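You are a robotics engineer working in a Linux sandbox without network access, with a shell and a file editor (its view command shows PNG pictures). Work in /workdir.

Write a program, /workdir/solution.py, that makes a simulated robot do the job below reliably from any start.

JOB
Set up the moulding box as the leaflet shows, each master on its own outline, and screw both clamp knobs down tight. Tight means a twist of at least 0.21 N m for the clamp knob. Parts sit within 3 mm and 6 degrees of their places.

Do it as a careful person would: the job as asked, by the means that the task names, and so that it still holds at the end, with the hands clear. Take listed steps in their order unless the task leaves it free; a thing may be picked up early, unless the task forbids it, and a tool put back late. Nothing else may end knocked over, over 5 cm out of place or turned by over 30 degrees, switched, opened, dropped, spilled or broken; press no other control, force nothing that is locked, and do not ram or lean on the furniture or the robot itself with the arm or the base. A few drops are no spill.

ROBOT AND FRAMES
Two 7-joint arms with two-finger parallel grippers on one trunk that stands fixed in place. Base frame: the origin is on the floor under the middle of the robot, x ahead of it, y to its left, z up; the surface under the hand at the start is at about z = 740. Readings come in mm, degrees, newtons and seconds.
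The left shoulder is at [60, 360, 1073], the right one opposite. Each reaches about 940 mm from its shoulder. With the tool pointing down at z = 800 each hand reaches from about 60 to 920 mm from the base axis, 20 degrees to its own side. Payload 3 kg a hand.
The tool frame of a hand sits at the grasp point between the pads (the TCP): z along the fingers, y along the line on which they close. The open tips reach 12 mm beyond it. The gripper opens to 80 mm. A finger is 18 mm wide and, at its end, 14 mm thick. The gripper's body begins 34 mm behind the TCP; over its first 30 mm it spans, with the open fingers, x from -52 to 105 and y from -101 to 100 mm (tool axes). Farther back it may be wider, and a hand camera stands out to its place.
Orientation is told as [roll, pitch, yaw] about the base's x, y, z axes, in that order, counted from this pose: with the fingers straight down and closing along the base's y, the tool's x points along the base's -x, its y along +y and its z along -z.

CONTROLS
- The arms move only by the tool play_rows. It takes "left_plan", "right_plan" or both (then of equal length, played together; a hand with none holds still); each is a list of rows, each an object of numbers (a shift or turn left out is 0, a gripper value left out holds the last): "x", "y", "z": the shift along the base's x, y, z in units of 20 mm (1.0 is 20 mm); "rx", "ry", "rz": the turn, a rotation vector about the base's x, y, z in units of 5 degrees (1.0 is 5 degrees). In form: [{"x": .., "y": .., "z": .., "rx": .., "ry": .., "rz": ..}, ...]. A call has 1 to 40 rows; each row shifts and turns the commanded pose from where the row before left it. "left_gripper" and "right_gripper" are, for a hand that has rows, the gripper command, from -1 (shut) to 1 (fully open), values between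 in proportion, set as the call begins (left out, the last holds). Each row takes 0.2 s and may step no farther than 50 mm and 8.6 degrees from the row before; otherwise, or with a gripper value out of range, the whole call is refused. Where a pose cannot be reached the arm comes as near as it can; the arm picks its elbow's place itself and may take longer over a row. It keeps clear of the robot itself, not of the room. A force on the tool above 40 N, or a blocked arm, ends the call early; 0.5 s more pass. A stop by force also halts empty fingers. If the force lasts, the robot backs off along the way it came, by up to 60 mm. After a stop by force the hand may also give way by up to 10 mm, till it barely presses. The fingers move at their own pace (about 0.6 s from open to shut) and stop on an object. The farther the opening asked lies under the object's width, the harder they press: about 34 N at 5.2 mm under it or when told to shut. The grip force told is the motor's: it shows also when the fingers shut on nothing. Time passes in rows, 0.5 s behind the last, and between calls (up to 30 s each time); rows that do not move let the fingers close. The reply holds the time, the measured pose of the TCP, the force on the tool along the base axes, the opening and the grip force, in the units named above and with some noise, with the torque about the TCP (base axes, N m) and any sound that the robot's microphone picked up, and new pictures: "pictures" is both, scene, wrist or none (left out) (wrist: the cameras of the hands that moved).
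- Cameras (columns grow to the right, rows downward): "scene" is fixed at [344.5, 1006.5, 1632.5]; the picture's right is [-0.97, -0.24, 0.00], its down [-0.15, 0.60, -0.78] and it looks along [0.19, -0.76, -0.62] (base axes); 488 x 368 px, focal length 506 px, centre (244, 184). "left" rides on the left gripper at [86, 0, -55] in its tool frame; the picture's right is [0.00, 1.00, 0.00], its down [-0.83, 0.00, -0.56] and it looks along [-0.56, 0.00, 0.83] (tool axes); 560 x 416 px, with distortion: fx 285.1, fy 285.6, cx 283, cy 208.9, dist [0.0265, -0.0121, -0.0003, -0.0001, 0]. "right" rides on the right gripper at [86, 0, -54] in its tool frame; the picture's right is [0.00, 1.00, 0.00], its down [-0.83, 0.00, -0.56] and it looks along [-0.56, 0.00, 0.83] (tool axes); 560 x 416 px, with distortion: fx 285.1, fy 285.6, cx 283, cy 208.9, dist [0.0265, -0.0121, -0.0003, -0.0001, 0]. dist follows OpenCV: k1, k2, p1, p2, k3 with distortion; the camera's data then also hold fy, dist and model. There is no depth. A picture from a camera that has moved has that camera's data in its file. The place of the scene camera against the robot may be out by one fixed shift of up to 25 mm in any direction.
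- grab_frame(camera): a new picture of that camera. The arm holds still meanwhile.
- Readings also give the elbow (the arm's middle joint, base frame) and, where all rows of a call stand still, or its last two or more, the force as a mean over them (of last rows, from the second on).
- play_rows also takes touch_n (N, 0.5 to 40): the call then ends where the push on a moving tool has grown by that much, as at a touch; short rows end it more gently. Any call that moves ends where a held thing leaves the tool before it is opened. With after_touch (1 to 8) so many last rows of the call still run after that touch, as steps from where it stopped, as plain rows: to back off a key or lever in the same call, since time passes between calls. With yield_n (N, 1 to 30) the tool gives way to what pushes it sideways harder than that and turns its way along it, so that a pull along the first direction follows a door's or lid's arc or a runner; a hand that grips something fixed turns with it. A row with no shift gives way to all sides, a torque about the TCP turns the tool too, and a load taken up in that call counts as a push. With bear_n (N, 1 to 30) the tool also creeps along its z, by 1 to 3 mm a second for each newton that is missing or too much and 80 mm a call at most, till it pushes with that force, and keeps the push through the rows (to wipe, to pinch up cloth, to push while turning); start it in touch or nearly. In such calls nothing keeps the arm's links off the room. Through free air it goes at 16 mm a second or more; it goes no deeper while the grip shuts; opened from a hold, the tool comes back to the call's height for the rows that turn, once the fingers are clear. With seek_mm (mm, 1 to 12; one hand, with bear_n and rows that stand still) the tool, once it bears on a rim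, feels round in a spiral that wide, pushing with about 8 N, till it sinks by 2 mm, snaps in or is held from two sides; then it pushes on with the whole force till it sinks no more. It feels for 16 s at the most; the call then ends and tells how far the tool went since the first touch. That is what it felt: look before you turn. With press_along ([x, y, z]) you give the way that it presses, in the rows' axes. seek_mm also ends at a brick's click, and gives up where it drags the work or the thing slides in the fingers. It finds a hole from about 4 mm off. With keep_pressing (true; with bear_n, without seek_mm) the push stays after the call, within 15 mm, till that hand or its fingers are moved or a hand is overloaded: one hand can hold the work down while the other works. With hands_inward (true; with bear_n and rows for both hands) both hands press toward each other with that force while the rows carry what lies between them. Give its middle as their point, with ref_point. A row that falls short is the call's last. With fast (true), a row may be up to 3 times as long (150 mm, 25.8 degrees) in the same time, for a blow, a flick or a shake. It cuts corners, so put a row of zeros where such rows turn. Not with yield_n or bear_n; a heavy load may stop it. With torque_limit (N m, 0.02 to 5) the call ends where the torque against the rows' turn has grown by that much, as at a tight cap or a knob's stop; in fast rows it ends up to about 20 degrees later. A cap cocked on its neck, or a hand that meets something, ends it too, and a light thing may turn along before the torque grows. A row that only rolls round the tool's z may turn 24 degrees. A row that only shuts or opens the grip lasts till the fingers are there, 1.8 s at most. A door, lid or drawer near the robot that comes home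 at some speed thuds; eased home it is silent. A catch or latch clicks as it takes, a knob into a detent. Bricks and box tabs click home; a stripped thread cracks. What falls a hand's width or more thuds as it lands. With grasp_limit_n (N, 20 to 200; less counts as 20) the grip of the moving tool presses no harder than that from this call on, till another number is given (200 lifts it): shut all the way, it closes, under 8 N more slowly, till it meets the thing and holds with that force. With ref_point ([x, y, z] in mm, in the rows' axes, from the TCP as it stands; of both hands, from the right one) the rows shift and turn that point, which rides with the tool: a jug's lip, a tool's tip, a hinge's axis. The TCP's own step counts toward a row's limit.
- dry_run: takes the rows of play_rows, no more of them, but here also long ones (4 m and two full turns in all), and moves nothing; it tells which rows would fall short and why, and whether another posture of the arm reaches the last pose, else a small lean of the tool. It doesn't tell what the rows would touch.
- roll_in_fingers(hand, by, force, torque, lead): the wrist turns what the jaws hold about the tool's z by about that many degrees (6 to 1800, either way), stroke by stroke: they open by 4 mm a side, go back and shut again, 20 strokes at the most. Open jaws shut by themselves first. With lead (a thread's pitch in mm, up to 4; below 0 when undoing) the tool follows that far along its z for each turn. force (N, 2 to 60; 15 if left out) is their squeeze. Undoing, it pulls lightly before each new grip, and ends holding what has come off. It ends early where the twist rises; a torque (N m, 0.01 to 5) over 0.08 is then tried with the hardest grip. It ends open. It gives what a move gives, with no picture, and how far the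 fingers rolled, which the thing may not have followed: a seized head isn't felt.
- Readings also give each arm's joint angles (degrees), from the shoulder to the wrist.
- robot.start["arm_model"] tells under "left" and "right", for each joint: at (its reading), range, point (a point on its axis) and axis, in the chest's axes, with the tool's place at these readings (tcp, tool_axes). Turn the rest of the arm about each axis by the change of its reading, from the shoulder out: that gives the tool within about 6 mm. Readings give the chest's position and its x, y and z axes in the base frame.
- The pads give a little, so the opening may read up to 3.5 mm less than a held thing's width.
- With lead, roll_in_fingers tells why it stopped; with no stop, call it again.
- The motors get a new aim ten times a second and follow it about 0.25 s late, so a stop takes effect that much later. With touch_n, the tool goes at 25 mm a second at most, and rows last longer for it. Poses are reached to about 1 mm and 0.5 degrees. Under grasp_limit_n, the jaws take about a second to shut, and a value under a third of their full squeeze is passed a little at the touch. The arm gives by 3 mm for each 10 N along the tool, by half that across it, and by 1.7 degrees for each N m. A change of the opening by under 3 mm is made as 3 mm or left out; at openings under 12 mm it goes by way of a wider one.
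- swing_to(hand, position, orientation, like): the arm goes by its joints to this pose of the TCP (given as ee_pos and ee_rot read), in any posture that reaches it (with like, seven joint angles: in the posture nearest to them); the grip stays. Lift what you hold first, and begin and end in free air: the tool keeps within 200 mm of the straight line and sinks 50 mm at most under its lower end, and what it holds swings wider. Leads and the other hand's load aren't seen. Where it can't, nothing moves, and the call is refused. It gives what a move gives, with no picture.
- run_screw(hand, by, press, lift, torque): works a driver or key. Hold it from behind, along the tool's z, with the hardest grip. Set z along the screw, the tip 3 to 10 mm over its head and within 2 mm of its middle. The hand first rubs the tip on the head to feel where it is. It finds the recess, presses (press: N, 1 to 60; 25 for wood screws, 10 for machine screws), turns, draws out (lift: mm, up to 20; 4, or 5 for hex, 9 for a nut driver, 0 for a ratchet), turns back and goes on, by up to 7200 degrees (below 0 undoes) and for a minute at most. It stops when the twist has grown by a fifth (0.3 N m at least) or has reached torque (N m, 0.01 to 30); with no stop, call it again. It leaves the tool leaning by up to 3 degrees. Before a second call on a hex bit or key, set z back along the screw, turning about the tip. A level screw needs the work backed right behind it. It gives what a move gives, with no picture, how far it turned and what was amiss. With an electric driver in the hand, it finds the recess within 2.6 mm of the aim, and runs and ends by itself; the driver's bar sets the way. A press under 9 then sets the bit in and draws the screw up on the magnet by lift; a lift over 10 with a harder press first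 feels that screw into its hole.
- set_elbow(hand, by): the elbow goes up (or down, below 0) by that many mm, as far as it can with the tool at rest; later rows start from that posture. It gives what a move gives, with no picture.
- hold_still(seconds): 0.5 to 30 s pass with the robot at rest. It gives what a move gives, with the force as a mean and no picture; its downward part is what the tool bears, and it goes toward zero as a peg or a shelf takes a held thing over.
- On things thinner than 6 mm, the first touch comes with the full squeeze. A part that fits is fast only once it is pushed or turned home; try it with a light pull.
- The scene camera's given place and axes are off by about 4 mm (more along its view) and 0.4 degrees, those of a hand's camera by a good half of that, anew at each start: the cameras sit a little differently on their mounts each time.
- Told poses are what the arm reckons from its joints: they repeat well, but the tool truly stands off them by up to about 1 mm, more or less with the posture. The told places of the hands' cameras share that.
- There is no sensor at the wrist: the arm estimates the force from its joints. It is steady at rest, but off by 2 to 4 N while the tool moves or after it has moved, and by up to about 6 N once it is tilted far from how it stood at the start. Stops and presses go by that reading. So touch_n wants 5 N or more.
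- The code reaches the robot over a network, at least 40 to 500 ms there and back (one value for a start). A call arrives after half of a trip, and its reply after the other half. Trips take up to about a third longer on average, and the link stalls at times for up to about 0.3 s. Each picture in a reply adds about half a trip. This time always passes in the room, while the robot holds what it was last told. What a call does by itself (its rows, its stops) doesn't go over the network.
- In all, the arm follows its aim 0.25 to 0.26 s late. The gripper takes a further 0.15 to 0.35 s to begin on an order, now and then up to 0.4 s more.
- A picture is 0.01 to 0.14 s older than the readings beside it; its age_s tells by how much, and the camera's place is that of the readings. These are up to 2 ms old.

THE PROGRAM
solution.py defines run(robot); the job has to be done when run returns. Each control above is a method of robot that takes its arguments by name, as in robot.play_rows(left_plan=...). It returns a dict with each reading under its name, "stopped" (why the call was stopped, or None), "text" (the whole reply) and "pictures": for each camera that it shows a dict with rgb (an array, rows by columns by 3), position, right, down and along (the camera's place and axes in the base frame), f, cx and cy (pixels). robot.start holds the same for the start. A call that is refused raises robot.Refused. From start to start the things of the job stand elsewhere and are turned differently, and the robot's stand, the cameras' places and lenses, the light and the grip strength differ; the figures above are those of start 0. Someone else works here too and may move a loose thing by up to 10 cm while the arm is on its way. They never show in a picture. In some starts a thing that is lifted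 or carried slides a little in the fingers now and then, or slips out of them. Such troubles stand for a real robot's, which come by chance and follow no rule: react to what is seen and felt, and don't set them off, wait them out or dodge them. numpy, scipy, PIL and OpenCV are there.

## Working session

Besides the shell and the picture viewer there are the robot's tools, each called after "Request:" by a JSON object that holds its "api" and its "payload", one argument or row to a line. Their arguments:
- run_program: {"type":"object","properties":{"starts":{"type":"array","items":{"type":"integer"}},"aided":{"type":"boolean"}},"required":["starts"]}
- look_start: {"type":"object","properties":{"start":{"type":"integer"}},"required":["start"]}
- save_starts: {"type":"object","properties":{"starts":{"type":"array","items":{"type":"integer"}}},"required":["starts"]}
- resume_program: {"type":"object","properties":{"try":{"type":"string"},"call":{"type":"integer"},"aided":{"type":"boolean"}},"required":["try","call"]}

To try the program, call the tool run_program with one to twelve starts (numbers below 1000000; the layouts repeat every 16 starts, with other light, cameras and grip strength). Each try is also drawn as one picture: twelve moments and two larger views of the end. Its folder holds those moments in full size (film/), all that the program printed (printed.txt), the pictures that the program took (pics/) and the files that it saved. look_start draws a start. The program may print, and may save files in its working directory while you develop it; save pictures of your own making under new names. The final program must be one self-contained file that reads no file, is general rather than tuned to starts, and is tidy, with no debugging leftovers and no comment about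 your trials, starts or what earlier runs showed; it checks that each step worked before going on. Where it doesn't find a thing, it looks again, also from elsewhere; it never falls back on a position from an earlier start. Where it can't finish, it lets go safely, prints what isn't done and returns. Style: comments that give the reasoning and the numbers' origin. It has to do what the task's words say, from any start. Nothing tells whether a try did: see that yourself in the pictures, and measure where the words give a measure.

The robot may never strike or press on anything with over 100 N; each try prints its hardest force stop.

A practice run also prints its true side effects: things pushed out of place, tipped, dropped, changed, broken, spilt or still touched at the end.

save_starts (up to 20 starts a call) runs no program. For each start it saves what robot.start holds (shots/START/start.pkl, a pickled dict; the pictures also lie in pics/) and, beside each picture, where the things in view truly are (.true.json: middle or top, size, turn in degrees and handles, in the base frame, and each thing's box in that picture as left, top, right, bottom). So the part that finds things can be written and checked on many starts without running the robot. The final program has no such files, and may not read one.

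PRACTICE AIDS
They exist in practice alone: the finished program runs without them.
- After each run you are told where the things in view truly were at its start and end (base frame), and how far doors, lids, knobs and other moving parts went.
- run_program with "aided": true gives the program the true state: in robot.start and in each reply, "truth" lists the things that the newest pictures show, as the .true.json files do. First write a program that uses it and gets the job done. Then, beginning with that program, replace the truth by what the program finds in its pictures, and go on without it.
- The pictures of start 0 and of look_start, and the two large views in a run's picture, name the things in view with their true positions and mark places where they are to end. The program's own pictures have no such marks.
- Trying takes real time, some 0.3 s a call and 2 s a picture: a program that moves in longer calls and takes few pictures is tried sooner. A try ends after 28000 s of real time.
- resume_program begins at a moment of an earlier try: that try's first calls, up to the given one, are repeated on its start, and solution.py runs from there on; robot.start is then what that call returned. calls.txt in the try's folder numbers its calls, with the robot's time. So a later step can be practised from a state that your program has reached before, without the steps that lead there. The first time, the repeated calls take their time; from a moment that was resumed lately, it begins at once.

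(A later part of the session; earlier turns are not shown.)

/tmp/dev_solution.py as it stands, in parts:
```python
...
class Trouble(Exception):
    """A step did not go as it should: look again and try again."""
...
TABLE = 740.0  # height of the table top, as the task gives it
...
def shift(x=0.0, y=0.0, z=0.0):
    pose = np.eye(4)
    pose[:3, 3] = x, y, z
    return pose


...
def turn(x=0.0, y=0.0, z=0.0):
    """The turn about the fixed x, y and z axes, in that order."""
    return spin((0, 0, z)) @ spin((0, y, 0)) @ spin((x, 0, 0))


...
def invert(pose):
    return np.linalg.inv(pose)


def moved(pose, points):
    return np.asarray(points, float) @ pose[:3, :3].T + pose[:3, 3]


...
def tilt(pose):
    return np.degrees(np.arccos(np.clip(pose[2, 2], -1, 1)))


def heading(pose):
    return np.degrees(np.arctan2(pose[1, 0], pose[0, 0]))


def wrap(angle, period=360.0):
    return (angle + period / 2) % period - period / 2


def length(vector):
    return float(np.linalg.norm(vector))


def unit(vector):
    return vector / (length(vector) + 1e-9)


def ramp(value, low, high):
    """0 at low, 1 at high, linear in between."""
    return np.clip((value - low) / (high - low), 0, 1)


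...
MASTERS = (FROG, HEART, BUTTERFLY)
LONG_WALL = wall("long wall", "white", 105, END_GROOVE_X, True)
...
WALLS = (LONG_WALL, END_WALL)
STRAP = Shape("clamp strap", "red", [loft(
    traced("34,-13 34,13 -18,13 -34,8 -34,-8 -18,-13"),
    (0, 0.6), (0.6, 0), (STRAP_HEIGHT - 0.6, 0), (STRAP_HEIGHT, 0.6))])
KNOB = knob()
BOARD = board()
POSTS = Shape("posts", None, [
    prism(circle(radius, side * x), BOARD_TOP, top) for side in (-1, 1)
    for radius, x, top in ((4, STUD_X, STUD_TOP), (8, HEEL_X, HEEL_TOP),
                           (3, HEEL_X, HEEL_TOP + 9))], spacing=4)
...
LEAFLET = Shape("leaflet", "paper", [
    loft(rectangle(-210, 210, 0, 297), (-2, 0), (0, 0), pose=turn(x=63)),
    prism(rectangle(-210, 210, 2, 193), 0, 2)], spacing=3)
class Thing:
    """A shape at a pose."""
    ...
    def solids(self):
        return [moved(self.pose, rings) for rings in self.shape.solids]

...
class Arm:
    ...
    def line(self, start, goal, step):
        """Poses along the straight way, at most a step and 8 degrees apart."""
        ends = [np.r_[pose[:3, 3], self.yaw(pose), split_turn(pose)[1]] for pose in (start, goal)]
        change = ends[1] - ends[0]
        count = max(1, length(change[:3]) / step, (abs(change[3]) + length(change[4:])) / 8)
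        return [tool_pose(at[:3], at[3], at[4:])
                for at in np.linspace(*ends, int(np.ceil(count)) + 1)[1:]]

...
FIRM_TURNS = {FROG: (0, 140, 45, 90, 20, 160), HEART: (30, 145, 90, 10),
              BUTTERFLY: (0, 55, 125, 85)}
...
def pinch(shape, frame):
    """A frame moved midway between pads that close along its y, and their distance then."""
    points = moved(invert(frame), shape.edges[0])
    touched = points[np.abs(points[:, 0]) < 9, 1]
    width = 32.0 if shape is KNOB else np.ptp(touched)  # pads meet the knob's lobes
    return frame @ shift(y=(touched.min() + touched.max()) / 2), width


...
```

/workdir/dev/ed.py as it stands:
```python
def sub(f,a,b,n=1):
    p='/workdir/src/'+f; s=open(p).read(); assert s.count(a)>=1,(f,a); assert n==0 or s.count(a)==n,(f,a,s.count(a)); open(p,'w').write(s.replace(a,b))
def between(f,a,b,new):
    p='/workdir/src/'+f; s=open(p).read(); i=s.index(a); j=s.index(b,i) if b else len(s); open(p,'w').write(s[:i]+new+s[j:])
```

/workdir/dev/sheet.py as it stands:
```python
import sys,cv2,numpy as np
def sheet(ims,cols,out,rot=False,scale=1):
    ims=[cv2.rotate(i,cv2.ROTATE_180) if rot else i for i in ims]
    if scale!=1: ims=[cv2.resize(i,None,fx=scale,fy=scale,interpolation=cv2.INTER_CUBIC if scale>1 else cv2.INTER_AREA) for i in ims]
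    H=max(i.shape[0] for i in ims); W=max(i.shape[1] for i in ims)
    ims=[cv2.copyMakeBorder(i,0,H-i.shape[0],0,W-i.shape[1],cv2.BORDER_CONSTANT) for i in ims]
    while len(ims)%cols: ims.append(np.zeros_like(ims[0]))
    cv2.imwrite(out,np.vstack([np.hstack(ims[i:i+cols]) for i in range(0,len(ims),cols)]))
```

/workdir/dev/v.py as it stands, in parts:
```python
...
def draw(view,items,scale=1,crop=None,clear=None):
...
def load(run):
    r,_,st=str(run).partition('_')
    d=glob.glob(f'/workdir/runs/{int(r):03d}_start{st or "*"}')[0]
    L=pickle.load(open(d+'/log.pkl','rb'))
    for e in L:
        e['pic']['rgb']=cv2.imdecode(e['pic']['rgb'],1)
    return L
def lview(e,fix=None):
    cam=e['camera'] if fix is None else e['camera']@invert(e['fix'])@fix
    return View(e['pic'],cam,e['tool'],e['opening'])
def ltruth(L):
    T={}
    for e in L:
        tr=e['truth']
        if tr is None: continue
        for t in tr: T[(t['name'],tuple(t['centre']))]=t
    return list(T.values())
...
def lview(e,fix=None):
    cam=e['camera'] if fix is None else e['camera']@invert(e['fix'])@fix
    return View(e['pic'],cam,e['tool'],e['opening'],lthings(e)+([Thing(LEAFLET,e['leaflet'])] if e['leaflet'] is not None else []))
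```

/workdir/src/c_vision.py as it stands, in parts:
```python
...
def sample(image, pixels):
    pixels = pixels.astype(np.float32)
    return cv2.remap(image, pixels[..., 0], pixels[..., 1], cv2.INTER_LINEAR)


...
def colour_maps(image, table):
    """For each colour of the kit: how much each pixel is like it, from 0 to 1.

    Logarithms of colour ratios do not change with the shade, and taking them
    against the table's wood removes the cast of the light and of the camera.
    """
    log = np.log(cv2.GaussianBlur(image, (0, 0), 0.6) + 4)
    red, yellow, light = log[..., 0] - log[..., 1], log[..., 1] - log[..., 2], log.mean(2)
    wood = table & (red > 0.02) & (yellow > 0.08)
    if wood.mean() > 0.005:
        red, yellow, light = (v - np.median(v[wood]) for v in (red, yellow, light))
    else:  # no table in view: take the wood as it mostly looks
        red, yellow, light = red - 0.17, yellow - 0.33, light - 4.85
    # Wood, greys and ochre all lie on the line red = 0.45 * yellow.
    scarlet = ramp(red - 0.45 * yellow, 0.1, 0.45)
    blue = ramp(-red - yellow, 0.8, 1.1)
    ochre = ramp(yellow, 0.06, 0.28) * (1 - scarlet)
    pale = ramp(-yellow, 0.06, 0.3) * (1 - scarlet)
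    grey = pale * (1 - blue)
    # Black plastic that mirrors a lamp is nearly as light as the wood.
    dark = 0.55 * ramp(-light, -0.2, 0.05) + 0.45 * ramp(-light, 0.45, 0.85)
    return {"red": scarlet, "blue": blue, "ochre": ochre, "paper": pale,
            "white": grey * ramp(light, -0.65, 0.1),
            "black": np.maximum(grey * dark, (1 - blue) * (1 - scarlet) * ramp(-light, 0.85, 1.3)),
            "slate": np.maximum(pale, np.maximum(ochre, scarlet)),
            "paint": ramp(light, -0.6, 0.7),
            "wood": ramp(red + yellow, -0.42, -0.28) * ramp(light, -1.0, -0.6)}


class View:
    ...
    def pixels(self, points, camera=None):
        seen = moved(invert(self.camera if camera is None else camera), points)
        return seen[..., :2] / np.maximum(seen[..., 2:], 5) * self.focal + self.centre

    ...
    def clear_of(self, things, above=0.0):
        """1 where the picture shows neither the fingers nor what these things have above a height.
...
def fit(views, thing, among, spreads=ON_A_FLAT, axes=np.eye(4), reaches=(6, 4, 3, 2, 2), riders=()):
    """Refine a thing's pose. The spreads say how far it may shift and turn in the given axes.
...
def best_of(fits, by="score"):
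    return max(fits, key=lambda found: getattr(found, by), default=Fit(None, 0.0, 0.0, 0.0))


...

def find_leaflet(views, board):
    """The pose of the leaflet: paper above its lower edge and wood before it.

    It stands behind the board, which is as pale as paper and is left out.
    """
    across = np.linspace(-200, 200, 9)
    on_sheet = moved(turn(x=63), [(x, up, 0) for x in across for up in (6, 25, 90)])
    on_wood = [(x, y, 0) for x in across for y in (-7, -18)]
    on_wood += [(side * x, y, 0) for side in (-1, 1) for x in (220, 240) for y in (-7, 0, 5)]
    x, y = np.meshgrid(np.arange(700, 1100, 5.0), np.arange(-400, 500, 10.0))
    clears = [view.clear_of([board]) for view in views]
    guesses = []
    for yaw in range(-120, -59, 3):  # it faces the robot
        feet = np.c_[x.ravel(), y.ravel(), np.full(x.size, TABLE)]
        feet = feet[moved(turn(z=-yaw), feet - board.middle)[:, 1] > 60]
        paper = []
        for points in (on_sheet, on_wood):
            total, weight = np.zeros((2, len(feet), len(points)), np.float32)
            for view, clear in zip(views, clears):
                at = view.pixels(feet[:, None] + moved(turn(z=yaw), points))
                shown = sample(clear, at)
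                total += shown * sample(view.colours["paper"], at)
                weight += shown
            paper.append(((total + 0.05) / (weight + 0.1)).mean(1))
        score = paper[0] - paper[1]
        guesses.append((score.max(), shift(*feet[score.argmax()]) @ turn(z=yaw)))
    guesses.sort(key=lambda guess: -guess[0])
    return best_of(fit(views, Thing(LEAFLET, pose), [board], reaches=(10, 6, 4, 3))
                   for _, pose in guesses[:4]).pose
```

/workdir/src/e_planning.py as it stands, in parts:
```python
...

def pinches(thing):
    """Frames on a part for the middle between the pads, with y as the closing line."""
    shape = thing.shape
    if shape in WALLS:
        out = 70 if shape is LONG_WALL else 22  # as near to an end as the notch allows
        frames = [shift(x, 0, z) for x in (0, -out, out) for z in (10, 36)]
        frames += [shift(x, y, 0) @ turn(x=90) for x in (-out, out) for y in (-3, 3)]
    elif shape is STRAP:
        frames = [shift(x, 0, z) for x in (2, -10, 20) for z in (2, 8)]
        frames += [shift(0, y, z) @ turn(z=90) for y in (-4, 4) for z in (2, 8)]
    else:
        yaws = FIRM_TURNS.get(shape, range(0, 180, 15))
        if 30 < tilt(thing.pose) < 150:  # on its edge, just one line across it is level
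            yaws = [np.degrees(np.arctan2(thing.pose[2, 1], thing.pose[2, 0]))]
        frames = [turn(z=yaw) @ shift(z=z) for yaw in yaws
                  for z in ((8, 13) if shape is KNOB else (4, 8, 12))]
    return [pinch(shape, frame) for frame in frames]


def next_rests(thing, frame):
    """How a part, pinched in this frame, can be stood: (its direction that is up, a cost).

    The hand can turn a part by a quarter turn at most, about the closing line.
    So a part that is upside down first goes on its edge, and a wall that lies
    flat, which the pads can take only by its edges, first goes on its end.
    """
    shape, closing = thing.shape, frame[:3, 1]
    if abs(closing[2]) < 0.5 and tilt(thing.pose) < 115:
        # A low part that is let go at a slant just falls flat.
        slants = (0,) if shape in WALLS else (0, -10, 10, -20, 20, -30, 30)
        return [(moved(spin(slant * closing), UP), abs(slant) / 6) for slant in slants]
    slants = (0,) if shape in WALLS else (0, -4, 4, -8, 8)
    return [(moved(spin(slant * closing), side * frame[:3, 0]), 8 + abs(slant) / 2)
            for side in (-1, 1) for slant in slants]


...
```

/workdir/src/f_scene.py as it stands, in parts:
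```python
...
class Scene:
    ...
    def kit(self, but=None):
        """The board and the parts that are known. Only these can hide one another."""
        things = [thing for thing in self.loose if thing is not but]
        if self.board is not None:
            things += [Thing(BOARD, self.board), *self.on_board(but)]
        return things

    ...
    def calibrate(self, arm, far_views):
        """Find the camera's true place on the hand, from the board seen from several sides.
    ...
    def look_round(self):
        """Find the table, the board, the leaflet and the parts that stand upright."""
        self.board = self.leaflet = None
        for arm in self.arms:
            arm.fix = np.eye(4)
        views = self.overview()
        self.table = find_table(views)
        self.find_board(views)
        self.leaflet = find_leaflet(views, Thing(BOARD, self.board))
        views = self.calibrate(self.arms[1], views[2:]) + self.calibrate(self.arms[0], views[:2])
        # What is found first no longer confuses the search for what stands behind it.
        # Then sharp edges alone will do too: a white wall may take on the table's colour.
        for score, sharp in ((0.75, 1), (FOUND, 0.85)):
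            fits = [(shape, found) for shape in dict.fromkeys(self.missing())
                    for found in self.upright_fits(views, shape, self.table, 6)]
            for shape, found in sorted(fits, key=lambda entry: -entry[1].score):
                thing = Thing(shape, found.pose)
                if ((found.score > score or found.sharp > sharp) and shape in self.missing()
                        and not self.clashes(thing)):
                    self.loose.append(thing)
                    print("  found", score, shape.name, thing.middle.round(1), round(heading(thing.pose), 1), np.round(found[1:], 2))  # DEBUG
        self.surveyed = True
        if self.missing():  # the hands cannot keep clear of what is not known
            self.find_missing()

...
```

```bash
cd /workdir/dev && export OMP_NUM_THREADS=1 && cat > t52.py <<'E'
from v import *
L=load('19_269')
views=[lview(e) for e in L[:4]]
board=Thing(BOARD,L[4]['board'])
ims=[draw(v,[(LEAFLET,L[4]['leaflet'])]) for v in views]
ims+=[cv2.cvtColor((v.colours['paper']*255).astype(np.uint8),cv2.COLOR_GRAY2BGR) for v in views]
sheet(ims,4,'/tmp/a.png')
tp=shift(891,-27,740)@turn(z=-97)@shift(0,-96.5)
print(fit(views,Thing(LEAFLET,tp),[board],reaches=(10,6,4,3))[1:], fit(views,Thing(LEAFLET,L[4]['leaflet']),[board],reaches=(10,6,4,3))[1:])
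E
python3 t52.py
```

```text
(np.float64(0.7279721177887947), np.float64(0.6435115230991358), np.float64(1622.6596159501705)) (np.float64(0.7325292909443942), np.float64(0.693855070192681), np.float64(1074.9040899898032))
```

View /tmp/a.png

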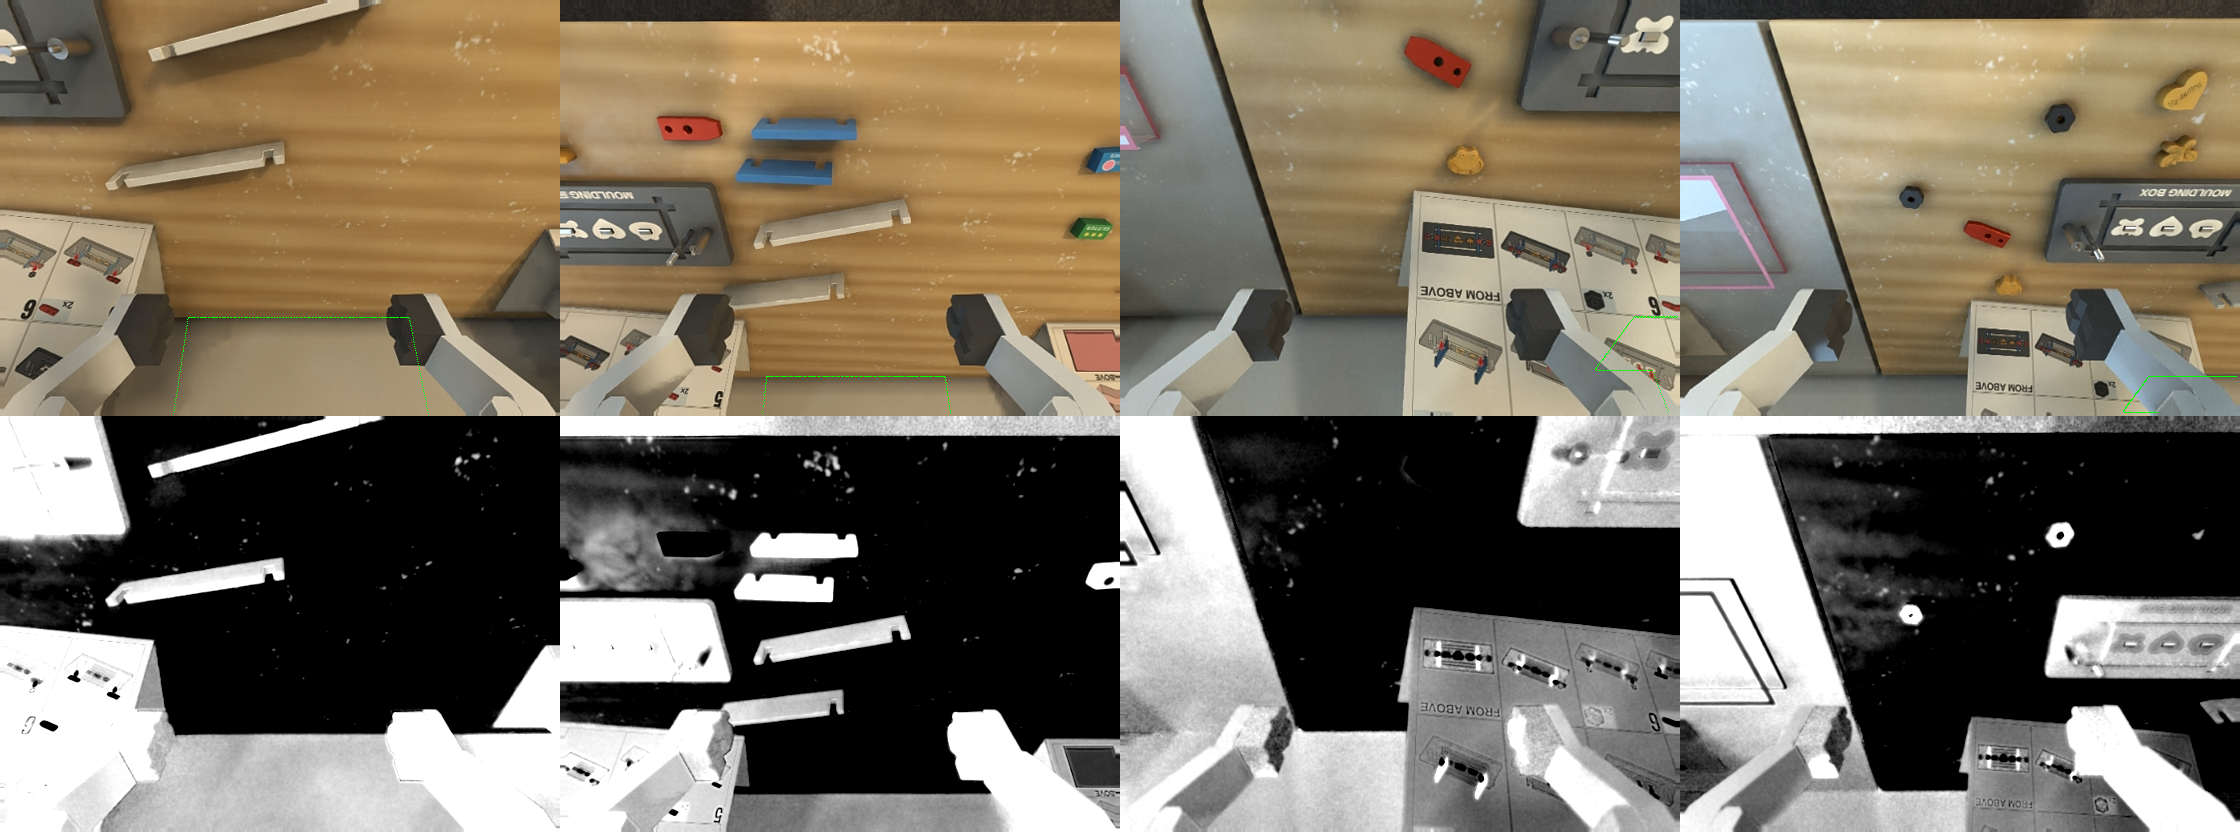

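```bash
cd /workdir/dev && export OMP_NUM_THREADS=1 && cat > t53.py <<'E'
# leaflet search variants on logged overviews
from v import *
import sys,glob,os
def coarse(views, board):
    across = np.linspace(-200, 200, 9)
    on_sheet = moved(turn(x=63), [(x, up, 0) for x in across for up in (6, 25, 90)])
    before = [(x, y, 0) for x in across for y in (-7, -18)]
    beside = [(side * x, y, 0) for side in (-1, 1) for x in (222, 240, 260) for y in (0, 15, 30)]
    x, y = np.meshgrid(np.arange(700, 1100, 5.0), np.arange(-400, 500, 10.0))
    clears = [view.clear_of([board]) for view in views]
    guesses = []
    for yaw in range(-120, -59, 3):
        feet = np.c_[x.ravel(), y.ravel(), np.full(x.size, TABLE)]
        feet = feet[moved(turn(z=-yaw), feet - board.middle)[:, 1] > 60]
        paper = []
        for points in (on_sheet, before, beside):
            total, weight = np.zeros((2, len(feet), len(points)), np.float32)
            for view, clear in zip(views, clears):
                at = view.pixels(feet[:, None] + moved(turn(z=yaw), points))
                shown = sample(clear, at)
                total += shown * sample(view.colours["paper"], at)
                weight += shown
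            paper.append(((total + 0.05) / (weight + 0.1)).mean(1))
        score = paper[0] - np.maximum(paper[1], paper[2])
        score = paper[0] - paper[1] - paper[2]
        guesses.append((score, feet, yaw))
    return guesses
ds=sorted(glob.glob('/workdir/runs/01[4-9]_*'))
for d in ds[int(sys.argv[1])::2]:
    if not os.path.exists(d+'/log.pkl'): continue
    L=pickle.load(open(d+'/log.pkl','rb'))[:10]
    for e in L: e['pic']['rgb']=cv2.imdecode(e['pic']['rgb'],1)
    t=next((t for t in ltruth(L) if t['name']=='leaflet'),None)
    if t is None: continue
    tp=shift(*t['centre'][:2],740)@turn(z=t['yaw'])@shift(0,-96.5)
    views=[lview(e) for e in L[:4]]; board=Thing(BOARD,L[4]['board'])
    G=coarse(views,board)
    good=max(s[np.linalg.norm(f-tp[:3,3],axis=1)<25].max(initial=-9) for s,f,y in G)
    bad=max(s[np.linalg.norm(f-tp[:3,3],axis=1)>70].max() for s,f,y in G)
    gs=sorted(((s.max(),shift(*f[s.argmax()])@turn(z=y)) for s,f,y in G),key=lambda g:-g[0])
    found=best_of(fit(views,Thing(LEAFLET,p),[board],reaches=(10,6,4,3)) for _,p in gs[:4])
    fx={e['hand']:e['fix'] for e in pickle.load(open(d+'/log.pkl','rb'))[10:]}
    v2=[lview(e,fx.get(e['hand'],np.eye(4))) for e in L]
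    f2=fit(v2,Thing(LEAFLET,found.pose),[board,Thing(POSTS,board.pose)])
    print(os.path.basename(d),'good %.2f bad %.2f'%(good,bad),(invert(tp)@found.pose)[:2,3].round(1),np.round(found[1:],2),'|',(invert(tp)@f2.pose)[:2,3].round(1),round(heading(f2.pose)-t['yaw'],1),np.round(f2[1:3],2),flush=True)
E
(python3 t53.py 0 > /tmp/o0 &  python3 t53.py 1 > /tmp/o1; wait); sort /tmp/o0 /tmp/o1
```

```text
014_start208 good 0.51 bad 0.33 [1.9 4. ] [7.20000e-01 6.70000e-01 1.74451e+03] | [2. 8.] 0.3 [0.75 0.72]
014_start209 good 0.39 bad 0.26 [ 1.6 10. ] [5.40000e-01 4.40000e-01 1.77182e+03] | [1.5 6.5] 0.4 [0.69 0.66]
014_start210 good 0.41 bad 0.29 [-3.4  7.1] [6.30000e-01 4.10000e-01 1.45881e+03] | [0.9 4.9] -0.5 [0.71 0.68]
014_start211 good 0.50 bad 0.35 [-1.1  2.7] [8.20000e-01 7.80000e-01 1.69426e+03] | [-1.3  6.5] 0.2 [0.8  0.75]
014_start212 good 0.33 bad 0.22 [4.  5.3] [7.30000e-01 3.80000e-01 1.52541e+03] | [-0.3  4.9] 0.3 [0.75 0.54]
014_start213 good 0.53 bad 0.37 [2.4 9.1] [7.90000e-01 6.90000e-01 1.49518e+03] | [0.9 4.9] 0.2 [0.75 0.72]
014_start214 good 0.64 bad 0.38 [-1.9  5.3] [6.90000e-01 6.70000e-01 1.69688e+03] | [-2.1  5.3] -0.5 [0.75 0.74]
014_start215 good 0.50 bad 0.34 [0.1 4.3] [7.70000e-01 6.80000e-01 1.53702e+03] | [2.2 6.4] 0.5 [0.65 0.58]
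014_start217 good 0.44 bad 0.31 [0.3 1.8] [8.10000e-01 6.30000e-01 1.57483e+03] | [-0.9  7.6] -0.1 [0.8  0.74]
014_start218 good 0.36 bad 0.26 [1.2 6.1] [8.40000e-01 6.40000e-01 1.38308e+03] | [-0.7  5. ] -0.5 [0.82 0.76]
014_start219 good 0.48 bad 0.39 [-0.4  4.8] [8.20000e-01 7.90000e-01 1.40628e+03] | [-0.4  6.2] 0.4 [0.68 0.66]
014_start220 good 0.76 bad 0.48 [0.  2.8] [8.70000e-01 8.30000e-01 1.63418e+03] | [-0.7  5. ] -0.1 [0.69 0.67]
015_start224 good 0.65 bad 0.44 [0.8 4.7] [8.40000e-01 7.80000e-01 1.72015e+03] | [-0.2  9. ] 0.5 [0.71 0.66]
015_start225 good 0.46 bad 0.30 [2.6 1.6] [6.90000e-01 6.20000e-01 1.85216e+03] | [1.4 5.4] 0.3 [0.72 0.69]
015_start226 good 0.67 bad 0.45 [-0.9  3.7] [8.90000e-01 8.70000e-01 1.36647e+03] | [0.3 4.6] -0.3 [0.71 0.69]
015_start227 good 0.45 bad 0.31 [-1.2  3.2] [7.30000e-01 7.20000e-01 1.69974e+03] | [-0.3  6.4] 0.2 [0.77 0.76]
015_start228 good 0.78 bad 0.51 [3.8 5.5] [6.4000e-01 6.1000e-01 1.5146e+03] | [-0.9  4.2] 0.3 [0.8  0.79]
015_start229 good 0.49 bad 0.35 [1.  4.3] [9.10000e-01 8.20000e-01 1.54376e+03] | [-0.4  5.4] 0.1 [0.71 0.67]
015_start230 good 0.43 bad 0.19 [-4.7  0.2] [8.40000e-01 7.90000e-01 1.69061e+03] | [-1.8  3.8] -0.4 [0.78 0.76]
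015_start231 good 0.36 bad 0.21 [4.5 2.1] [8.40000e-01 6.40000e-01 1.54297e+03] | [1.5 5.6] 1.0 [0.72 0.62]
015_start232 good 0.62 bad 0.43 [1.7 3. ] [8.80000e-01 8.20000e-01 1.34672e+03] | [2.4 3.4] 0.7 [0.74 0.72]
015_start233 good 0.48 bad 0.34 [-1.2  5.7] [8.30000e-01 7.90000e-01 1.58468e+03] | [-0.9  7.7] -0.1 [0.83 0.79]
015_start234 good 0.51 bad 0.36 [2.3 1.7] [7.80000e-01 7.30000e-01 1.37489e+03] | [-0.4  5.3] -0.5 [0.87 0.83]
015_start235 good 0.62 bad 0.49 [-2.1  8.2] [8.10000e-01 7.90000e-01 1.34903e+03] | [-1.3  7.2] 0.4 [0.74 0.72]
016_start236 good 0.63 bad 0.35 [-3.3  6.1] [7.70000e-01 7.50000e-01 1.58569e+03] | [-0.2  5.5] -0.0 [0.69 0.67]
016_start237 good 0.39 bad 0.23 [1.7 6.6] [8.30000e-01 7.20000e-01 1.71678e+03] | [-0.1  5.2] 0.0 [0.74 0.69]
016_start238 good 0.55 bad 0.38 [4.6 2.7] [5.10000e-01 4.90000e-01 1.71273e+03] | [1.2 8.1] 0.3 [0.7  0.66]
016_start239 good 0.62 bad 0.38 [1.5 1.8] [7.70000e-01 7.60000e-01 1.37119e+03] | [-0.8  6.7] 0.1 [0.8  0.76]
016_start240 good 0.29 bad 0.16 [-1.3  0.3] [7.80000e-01 5.70000e-01 1.73109e+03] | [0.4 6.9] 0.5 [0.84 0.67]
016_start241 good 0.42 bad 0.27 [3.4 6.8] [8.60000e-01 7.80000e-01 1.74518e+03] | [0.9 4.6] 0.1 [0.71 0.67]
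016_start242 good 0.75 bad 0.50 [2.3 7. ] [7.30000e-01 6.90000e-01 1.47078e+03] | [-0.8  4.9] -0.4 [0.72 0.7 ]
016_start243 good 0.68 bad 0.46 [-0.3  2.5] [7.00000e-01 6.80000e-01 1.70797e+03] | [-1.5  7.1] 0.1 [0.74 0.72]
016_start244 good 0.76 bad 0.49 [2.6 3. ] [7.50000e-01 7.30000e-01 1.52287e+03] | [-0.   3.9] 0.1 [0.76 0.75]
016_start245 good 0.56 bad 0.37 [1.3 1.7] [7.80000e-01 6.90000e-01 1.54594e+03] | [0.5 5. ] 0.0 [0.78 0.74]
016_start246 good 0.26 bad 0.15 [0.7 3. ] [6.9000e-01 4.9000e-01 1.6934e+03] | [-1.9  4.3] -0.5 [0.74 0.63]
016_start247 good 0.47 bad 0.30 [2.1 5.9] [7.30000e-01 6.70000e-01 1.52666e+03] | [1.4 5.3] 0.7 [0.72 0.69]
017_start248 good 0.43 bad 0.30 [-1.5  4.9] [6.80000e-01 5.50000e-01 1.34166e+03] | [2.5 4.8] 0.9 [0.72 0.68]
017_start249 good 0.55 bad 0.41 [0.1 6.3] [7.30000e-01 6.90000e-01 1.59177e+03] | [-3.8  7.9] -0.3 [0.74 0.71]
017_start250 good 0.33 bad 0.24 [2.8 2.5] [9.20000e-01 7.00000e-01 1.46823e+03] | [0.3 4.6] -0.4 [0.84 0.76]
017_start251 good 0.58 bad 0.49 [1.  1.3] [7.80000e-01 7.50000e-01 1.45749e+03] | [-0.2  4. ] 0.0 [0.71 0.7 ]
017_start252 good 0.57 bad 0.38 [0.9 4.1] [7.20000e-01 7.10000e-01 1.64283e+03] | [-0.9  4.5] -0.2 [0.7  0.69]
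017_start253 good 0.74 bad 0.48 [0.4 5.3] [9.40000e-01 8.50000e-01 1.58938e+03] | [1.6 7.2] -0.3 [0.7  0.65]
017_start254 good 0.68 bad 0.43 [-1.5  3.1] [6.60000e-01 6.10000e-01 1.72112e+03] | [0.5 8.4] 0.3 [0.72 0.67]
017_start255 good 0.59 bad 0.47 [4.4 2.4] [5.90000e-01 5.60000e-01 1.36148e+03] | [1.1 7. ] 0.1 [0.77 0.72]
017_start256 good 0.37 bad 0.24 [-1.8  5.7] [6.20000e-01 5.70000e-01 1.77327e+03] | [0.7 8.1] 0.4 [0.81 0.78]
017_start257 good 0.53 bad 0.36 [2.1 2. ] [8.60000e-01 7.80000e-01 1.78327e+03] | [1.3 4.3] 0.1 [0.72 0.68]
017_start258 good 0.48 bad 0.32 [0.4 8.3] [6.80000e-01 5.80000e-01 1.41063e+03] | [1.  6.8] -0.6 [0.7  0.67]
017_start259 good 0.68 bad 0.45 [-1.9  6.9] [8.20000e-01 8.10000e-01 1.68015e+03] | [-1.2  7.2] 0.3 [0.79 0.77]
019_start260 good 0.38 bad 0.28 [3.1 4.8] [8.10000e-01 5.70000e-01 1.51988e+03] | [1.4 4.8] 0.2 [0.7  0.67]
019_start261 good 0.47 bad 0.32 [-0.8  5.9] [7.8000e-01 6.5000e-01 1.5216e+03] | [0.9 5. ] -0.0 [0.73 0.69]
019_start262 good 0.67 bad 0.31 [-2.   4.3] [8.70000e-01 8.50000e-01 1.69635e+03] | [-1.6  3.9] -0.4 [0.72 0.72]
019_start263 good 0.59 bad 0.42 [2.3 6.2] [7.90000e-01 6.20000e-01 1.54628e+03] | [1.3 4.5] 0.2 [0.73 0.69]
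019_start264 good 0.38 bad 0.28 [0.6 3.9] [7.30000e-01 6.70000e-01 1.41023e+03] | [1.6 5.3] 0.8 [0.73 0.69]
019_start265 good 0.59 bad 0.41 [1.3 4.9] [7.70000e-01 7.10000e-01 1.58966e+03] | [0.1 9.2] 0.1 [0.74 0.69]
019_start266 good 0.32 bad 0.22 [-3.5  6.9] [8.70000e-01 6.80000e-01 1.37115e+03] | [-1.5  5.6] -0.6 [0.81 0.74]
019_start267 good 0.28 bad 0.31 [1.8 3.9] [7.40000e-01 3.90000e-01 1.39481e+03] | [2.1 5.2] 0.4 [0.68 0.59]
019_start268 good 0.52 bad 0.35 [2.9 7. ] [7.60000e-01 7.20000e-01 1.61848e+03] | [2.7 6.9] -0.3 [0.67 0.64]
019_start269 good 0.55 bad 0.35 [1.7 2.5] [7.90000e-01 7.10000e-01 1.52835e+03] | [-0.   6.1] -0.4 [0.69 0.65]
019_start270 good 0.66 bad 0.45 [0.9 4.1] [8.1000e-01 7.9000e-01 1.7247e+03] | [0.5 8. ] 0.2 [0.71 0.64]
019_start271 good 0.44 bad 0.29 [-1.5  1.3] [7.90000e-01 7.20000e-01 1.40848e+03] | [0.8 6.5] 0.2 [0.79 0.75]
```

```bash
cd /workdir/dev && export OMP_NUM_THREADS=1 && cat > t54.py <<'E'
from v import *
import sys,glob,os
src=open('t53.py').read().split("ds=sorted")[0]; exec(src)
ds=[d for d in sorted(glob.glob('/workdir/runs/01[4-9]_*')) if int(d.split('start')[1]) in (267,246,240,266,250,212,218,260,264,269,251,235,209,220)]
for d in ds[int(sys.argv[1])::2]:
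    L=pickle.load(open(d+'/log.pkl','rb'))[:5]
    for e in L: e['pic']['rgb']=cv2.imdecode(e['pic']['rgb'],1)
    t=next((t for t in ltruth(L) if t['name']=='leaflet'),None)
    tp=shift(*t['centre'][:2],740)@turn(z=t['yaw'])@shift(0,-96.5)
    views=[lview(e) for e in L[:4]]; board=Thing(BOARD,L[4]['board'])
    P=[v.colours['paper'] for v in views]; out=[]
    for lo,hi in ((0,1),(0,.6),(.1,.5),(0,.35)):
        for v,p in zip(views,P): v.colours['paper']=ramp(p,lo,hi).astype(np.float32)
        G=coarse(views,board)
        good=max(s[np.linalg.norm(f-tp[:3,3],axis=1)<25].max(initial=-9) for s,f,y in G)
        s,f,y=max(((s[m],f[m],y) for s,f,y in G for m in [np.linalg.norm(f-tp[:3,3],axis=1)>70]),key=lambda g:g[0].max())
        out.append('%.2f/%.2f %s'%(good,s.max(),moved(invert(tp),f[s.argmax()])[:2].round()))
    print(os.path.basename(d),' | '.join(out),flush=True)
E
(python3 t54.py 0 > /tmp/o0 &  python3 t54.py 1 > /tmp/o1; wait); sort /tmp/o0 /tmp/o1
```

```text
014_start209 0.39/0.26 [-76.  12.] | 0.45/0.30 [-70. -14.] | 0.49/0.34 [-76.  12.] | 0.43/0.32 [-70. -14.]
014_start212 0.33/0.22 [76. -3.] | 0.54/0.35 [76. -3.] | 0.63/0.41 [76.  2.] | 0.69/0.43 [76. -3.]
014_start218 0.36/0.26 [74.  4.] | 0.53/0.37 [74.  4.] | 0.55/0.40 [74.  4.] | 0.68/0.45 [75. -1.]
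014_start220 0.76/0.48 [74. -4.] | 0.88/0.54 [74. -4.] | 0.89/0.55 [74. -4.] | 0.89/0.55 [74. -4.]
015_start235 0.62/0.49 [77.  2.] | 0.78/0.60 [77.  2.] | 0.79/0.61 [77.  2.] | 0.77/0.61 [77.  2.]
016_start240 0.29/0.16 [-17. -93.] | 0.42/0.26 [-17. -93.] | 0.43/0.26 [-17. -93.] | 0.45/0.30 [-17. -93.]
016_start246 0.26/0.15 [89.  0.] | 0.36/0.18 [89.  0.] | 0.37/0.18 [89.  0.] | 0.40/0.24 [-363.  -49.]
017_start250 0.33/0.24 [-111.    6.] | 0.45/0.32 [-111.    6.] | 0.47/0.34 [-111.    6.] | 0.56/0.41 [-111.    6.]
017_start251 0.58/0.49 [106.  -5.] | 0.68/0.56 [106.  -5.] | 0.69/0.56 [106.  -5.] | 0.67/0.57 [106.  -5.]
019_start260 0.38/0.28 [86. -3.] | 0.58/0.39 [86. -3.] | 0.61/0.42 [86. -3.] | 0.68/0.44 [86.  2.]
019_start264 0.38/0.28 [-75.  -9.] | 0.54/0.36 [-75.  -9.] | 0.58/0.39 [87. -6.] | 0.62/0.42 [-445.  134.]
019_start266 0.32/0.22 [85.  1.] | 0.46/0.32 [85.  1.] | 0.47/0.32 [85.  1.] | 0.61/0.39 [85.  1.]
019_start267 0.28/0.31 [250.  45.] | 0.43/0.37 [126.  -2.] | 0.47/0.40 [126.  -2.] | 0.40/0.37 [209.  38.]
019_start269 0.55/0.35 [-106.    2.] | 0.74/0.45 [-106.   -3.] | 0.81/0.49 [76. -6.] | 0.82/0.51 [76. -6.]
```

```bash
cd /workdir/dev && export OMP_NUM_THREADS=1 && cat > t55.py <<'E'
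from v import *
from scipy.spatial import ConvexHull
for s in MASTERS:
    o=s.solids[0][0][:,:2]; H=o[ConvexHull(o).vertices]
    M=cv2.moments(o.astype(np.float32)); c=np.array([M['m10'],M['m01']])/M['m00']
    W=np.array([pinch(s,turn(z=y))[1] for y in range(180)])
    print(s.name,'com',c.round(1),'minima',[(y,round(W[y],1)) for y in range(180) if W[y]<=min(W[(y+k)%180] for k in range(-5,6))])
    print('   w',' '.join('%d:%.0f'%(y,W[y]) for y in range(0,180,10)))
    for a,b in zip(H,np.roll(H,-1,0)):
        d=b-a; t=(c-a)@d/(d@d)
        if 0<t<1:
            n=unit(np.array([-d[1],d[0]])); yaw=np.degrees(np.arctan2(n[1],n[0]))
            print('   rest up',round(yaw),'edge %.0f'%length(d),'t %.2f'%t,'h %.1f'%((c-a)@n),'level width %.1f'%W[int(round(yaw))%180],'firm',[int(wrap(f-yaw,180)) for f in FIRM_TURNS[s] if abs(wrap(f-yaw,180))<35])
E
python3 t55.py
```

```text
frog master com [0. 0.] minima [(2, np.float64(32.5))]
   w 0:33 10:34 20:35 30:37 40:39 50:40 60:41 70:43 80:44 90:44 100:44 110:43 120:41 130:39 140:39 150:38 160:36 170:34
   rest up -88 edge 15 t 0.44 h 17.1 level width 44.3 firm [-2]
   rest up -33 edge 15 t 0.36 h 18.7 level width 37.9 firm [33, -6, 13]
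   rest up 90 edge 3 t 0.91 h 15.3 level width 44.3 firm [0]
   rest up 96 edge 6 t 0.21 h 15.3 level width 44.2 firm [-5]
   rest up 166 edge 3 t 0.15 h 22.2 level width 34.9 firm [13, -26, 33, -6]
   rest up -142 edge 14 t 0.74 h 18.3 level width 38.6 firm [7, -17]
heart master com [ 0. -0.] minima [(2, np.float64(35.0)), (40, np.float64(37.2)), (93, np.float64(44.3)), (141, np.float64(38.2))]
   w 0:35 10:36 20:37 30:38 40:37 50:39 60:41 70:42 80:44 90:44 100:44 110:44 120:42 130:40 140:38 150:39 160:38 170:37
   rest up 51 edge 15 t 0.23 h 16.3 level width 39.3 firm [-20]
   rest up 131 edge 16 t 0.73 h 16.3 level width 40.1 firm [14]
   rest up -151 edge 3 t 0.77 h 23.1 level width 37.7 firm [1, -18]
   rest up -88 edge 24 t 0.55 h 14.7 level width 44.4 firm [-1]
   rest up -25 edge 4 t 0.02 h 22.8 level width 38.6 firm [-9]
butterfly master com [0. 0.] minima [(3, np.float64(28.4)), (71, np.float64(42.0)), (104, np.float64(42.6))]
   w 0:29 10:31 20:36 30:39 40:41 50:43 60:43 70:42 80:43 90:44 100:43 110:44 120:44 130:44 140:43 150:40 160:37 170:32
   rest up 15 edge 20 t 0.61 h 19.2 level width 33.7 firm [-14]
   rest up 94 edge 21 t 0.57 h 15.8 level width 44.0 firm [30, -9]
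   rest up 143 edge 3 t 0.84 h 19.7 level width 42.2 firm [-18]
   rest up 160 edge 16 t 0.33 h 19.0 level width 36.7 firm [20, -34]
   rest up -91 edge 32 t 0.52 h 13.5 level width 44.1 firm [-33, -3]
   rest up -25 edge 3 t 0.66 h 23.2 level width 38.6 firm [24, -30]
```

```bash
cd /workdir/dev && cat ed.py && cat > e1.py <<'E'
from ed import *
sub('c_vision','''"ochre": ochre, "paper": pale,
''','''"ochre": ochre,
            "paper": ramp(pale, 0.05, 0.55),  # less pale than the rest in a warm light
''')
between('c_vision','def find_leaflet(views, board):','    x, y = np.meshgrid(np.arange(700','''def find_leaflet(views, board):
    """The pose of the leaflet: paper above its lower edge, and wood before and beside it.

    Without the wood beside it, the grey wall behind the table would pass for it.
    It stands behind the board, which is as pale as paper and is left out.
    """
    across = np.linspace(-200, 200, 9)
    on_sheet = moved(turn(x=63), [(x, up, 0) for x in across for up in (6, 25, 90)])
    before = [(x, y, 0) for x in across for y in (-7, -18)]
    beside = [(side * x, y, 0) for side in (-1, 1) for x in (222, 240, 260) for y in (0, 15, 30)]
''')
E
python3 e1.py; sed -n '/^def find_leaflet/,$p' ../src/c_vision.py
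```

```text
def sub(f,a,b,n=1):
    p='/workdir/src/'+f; s=open(p).read(); assert s.count(a)>=1,(f,a); assert n==0 or s.count(a)==n,(f,a,s.count(a)); open(p,'w').write(s.replace(a,b))
def between(f,a,b,new):
    p='/workdir/src/'+f; s=open(p).read(); i=s.index(a); j=s.index(b,i) if b else len(s); open(p,'w').write(s[:i]+new+s[j:])
def find_leaflet(views, board):
    """The pose of the leaflet: paper above its lower edge and wood before it.

    It stands behind the board, which is as pale as paper and is left out.
    """
    across = np.linspace(-200, 200, 9)
    on_sheet = moved(turn(x=63), [(x, up, 0) for x in across for up in (6, 25, 90)])
    on_wood = [(x, y, 0) for x in across for y in (-7, -18)]
    on_wood += [(side * x, y, 0) for side in (-1, 1) for x in (220, 240) for y in (-7, 0, 5)]
    x, y = np.meshgrid(np.arange(700, 1100, 5.0), np.arange(-400, 500, 10.0))
    clears = [view.clear_of([board]) for view in views]
    guesses = []
    for yaw in range(-120, -59, 3):  # it faces the robot
        feet = np.c_[x.ravel(), y.ravel(), np.full(x.size, TABLE)]
        feet = feet[moved(turn(z=-yaw), feet - board.middle)[:, 1] > 60]
        paper = []
        for points in (on_sheet, on_wood):
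            total, weight = np.zeros((2, len(feet), len(points)), np.float32)
            for view, clear in zip(views, clears):
                at = view.pixels(feet[:, None] + moved(turn(z=yaw), points))
                shown = sample(clear, at)
                total += shown * sample(view.colours["paper"], at)
                weight += shown
            paper.append(((total + 0.05) / (weight + 0.1)).mean(1))
        score = paper[0] - paper[1]
        guesses.append((score.max(), shift(*feet[score.argmax()]) @ turn(z=yaw)))
    guesses.sort(key=lambda guess: -guess[0])
    return best_of(fit(views, Thing(LEAFLET, pose), [board], reaches=(10, 6, 4, 3))
                   for _, pose in guesses[:4]).poseTraceback (most recent call last):
  File "/workdir/dev/e1.py", line 2, in <module>
    sub('c_vision','''"ochre": ochre, "paper": pale,
    ~~~^^^^^^^^^^^^^^^^^^^^^^^^^^^^^^^^^^^^^^^^^^^^^
    ''','''"ochre": ochre,
    ^^^^^^^^^^^^^^^^^^^^^^
                "paper": ramp(pale, 0.05, 0.55),  # less pale than the rest in a warm light
                ^^^^^^^^^^^^^^^^^^^^^^^^^^^^^^^^^^^^^^^^^^^^^^^^^^^^^^^^^^^^^^^^^^^^^^^^^^^
    ''')
    ^^^^
  File "/workdir/dev/ed.py", line 2, in sub
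    p='/workdir/src/'+f; s=open(p).read(); assert s.count(a)>=1,(f,a); assert n==0 or s.count(a)==n,(f,a,s.count(a)); open(p,'w').write(s.replace(a,b))
                           ~~~~^^^
FileNotFoundError: [Errno 2] No such file or directory: '/workdir/src/c_vision'
```

```bash
cd /workdir/dev && cat > e1.py <<'E'
from ed import *
sub('c_vision.py','''"ochre": ochre, "paper": pale,
''','''"ochre": ochre,
            "paper": ramp(pale, 0.05, 0.55),  # in a warm light it is only half as pale
''')
between('c_vision.py','def find_leaflet(views, board):',None,'''def find_leaflet(views, board):
    """The pose of the leaflet: paper above its lower edge, and wood before and beside it.

    Without the wood beside it, the grey wall behind the table would pass for it.
    It stands behind the board, which is as pale as paper and is left out.
    """
    across = np.linspace(-200, 200, 9)
    on_sheet = moved(turn(x=63), [(x, up, 0) for x in across for up in (6, 25, 90)])
    before = [(x, y, 0) for x in across for y in (-7, -18)]
    beside = [(side * x, y, 0) for side in (-1, 1) for x in (222, 240, 260) for y in (0, 15, 30)]
    x, y = np.meshgrid(np.arange(700, 1100, 5.0), np.arange(-400, 500, 10.0))
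    clears = [view.clear_of([board]) for view in views]
    guesses = []
    for yaw in range(-120, -59, 3):  # it faces the robot
        feet = np.c_[x.ravel(), y.ravel(), np.full(x.size, TABLE)]
        feet = feet[moved(turn(z=-yaw), feet - board.middle)[:, 1] > 60]
        score = np.zeros(len(feet))
        for points, sign in ((on_sheet, 1), (before, -1), (beside, -1)):
            total, weight = np.zeros((2, len(feet), len(points)), np.float32)
            for view, clear in zip(views, clears):
                at = view.pixels(feet[:, None] + moved(turn(z=yaw), points))
                shown = sample(clear, at)
                total += shown * sample(view.colours["paper"], at)
                weight += shown
            score += sign * ((total + 0.05) / (weight + 0.1)).mean(1)
        guesses.append((score.max(), shift(*feet[score.argmax()]) @ turn(z=yaw)))
    fits = [(score, fit(views, Thing(LEAFLET, pose), [board], reaches=(10, 6, 4, 3)))
            for score, pose in sorted(guesses, key=lambda guess: -guess[0])[:4]]
    score, found = max(fits, key=lambda entry: entry[0] * entry[1].score)
    print("  leaflet", found.pose[:2, 3].round(), round(heading(found.pose)), "%.2f" % score, np.round(found[1:3], 2))  # DEBUG
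    if score * found.score < 0.05:  # the true place gives 0.2 and more
        raise Trouble("the leaflet is not to be seen")
    return found.pose
''')
sub('f_scene.py','''self.calibrate(self.arms[0], views[:2])
''','''self.calibrate(self.arms[0], views[:2])
        self.leaflet = fit(views, Thing(LEAFLET, self.leaflet), self.kit()).pose
''')
between('e_planning.py','def pinches(thing):','def next_rests','''def pinches(thing):
    """Ways for the pads to meet a part: (frame, width, cost).

    The frame lies midway between the pads, with y as the closing line.
    """
    shape, costs = thing.shape, itertools.repeat(0)
    if shape in WALLS:
        out = 70 if shape is LONG_WALL else 22  # as near to an end as the notch allows
        frames = [shift(x, 0, z) for x in (0, -out, out) for z in (10, 36)]
        frames += [shift(x, y, 0) @ turn(x=90) for x in (-out, out) for y in (-3, 3)]
    elif shape is STRAP:
        frames = [shift(x, 0, z) for x in (2, -10, 20) for z in (2, 8)]
        frames += [shift(0, y, z) @ turn(z=90) for y in (-4, 4) for z in (2, 8)]
    else:
        yaws = FIRM_TURNS.get(shape, range(0, 180, 15))
        if 30 < tilt(thing.pose) < 150:  # on its edge, just one line across it is level
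            yaws = [np.degrees(np.arctan2(thing.pose[2, 1], thing.pose[2, 0]))]
        frames = [turn(z=yaw) @ shift(z=z) for yaw in yaws
                  for z in ((8, 13) if shape is KNOB else (4, 8, 12))]
    return [pinch(shape, frame) for frame in frames]


''')
E
python3 e1.py; cat t40.py | head -30
```

```text
# offline: a wall lies flat; plan until it is seated
from t22 import *
import solution
rng=np.random.default_rng(int(sys.argv[1])); shape=BY[sys.argv[2]]
for s in map(int,sys.argv[3:]):
    j=mkjob(s)
    for m in j.missing(): j.loose.append(Thing(m,shift(*{0:(928,-202),10:(923,-336)}.get(s,(500,-400)),740)))
    for st in j.seats:
        if st.shape is shape: break
        j.loose.remove(next(t for t in j.loose if t.shape is st.shape)); st.filled=st.checked=True
    ws=[t for t in j.loose if t.shape is shape]; w=ws[rng.integers(2)]
    j.loose.remove([t for t in ws if t is not w][0]); st.filled=st.checked=True
    side=rng.choice([-1,1]); 
    for side in (side,-side):
        p=on_table(shape,w.pose@shift(y=-side*5)@turn(x=side*90))
        if Room(j.things(but=w)).gap_to(Thing(shape,p))>0: break
    w.pose=p; print('start',s,show(w.pose),'gap %.0f'%Room(j.things(but=w)).gap_to(w)); fake(j); t0=time.time()
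    for i in range(5):
        if w not in j.loose and not any(t.shape is shape for t in j.loose): break
        try: j.advance()
        except Trouble as e: print('TROUBLE',e); break
    print('  cpu %.1f'%(time.time()-t0))
```

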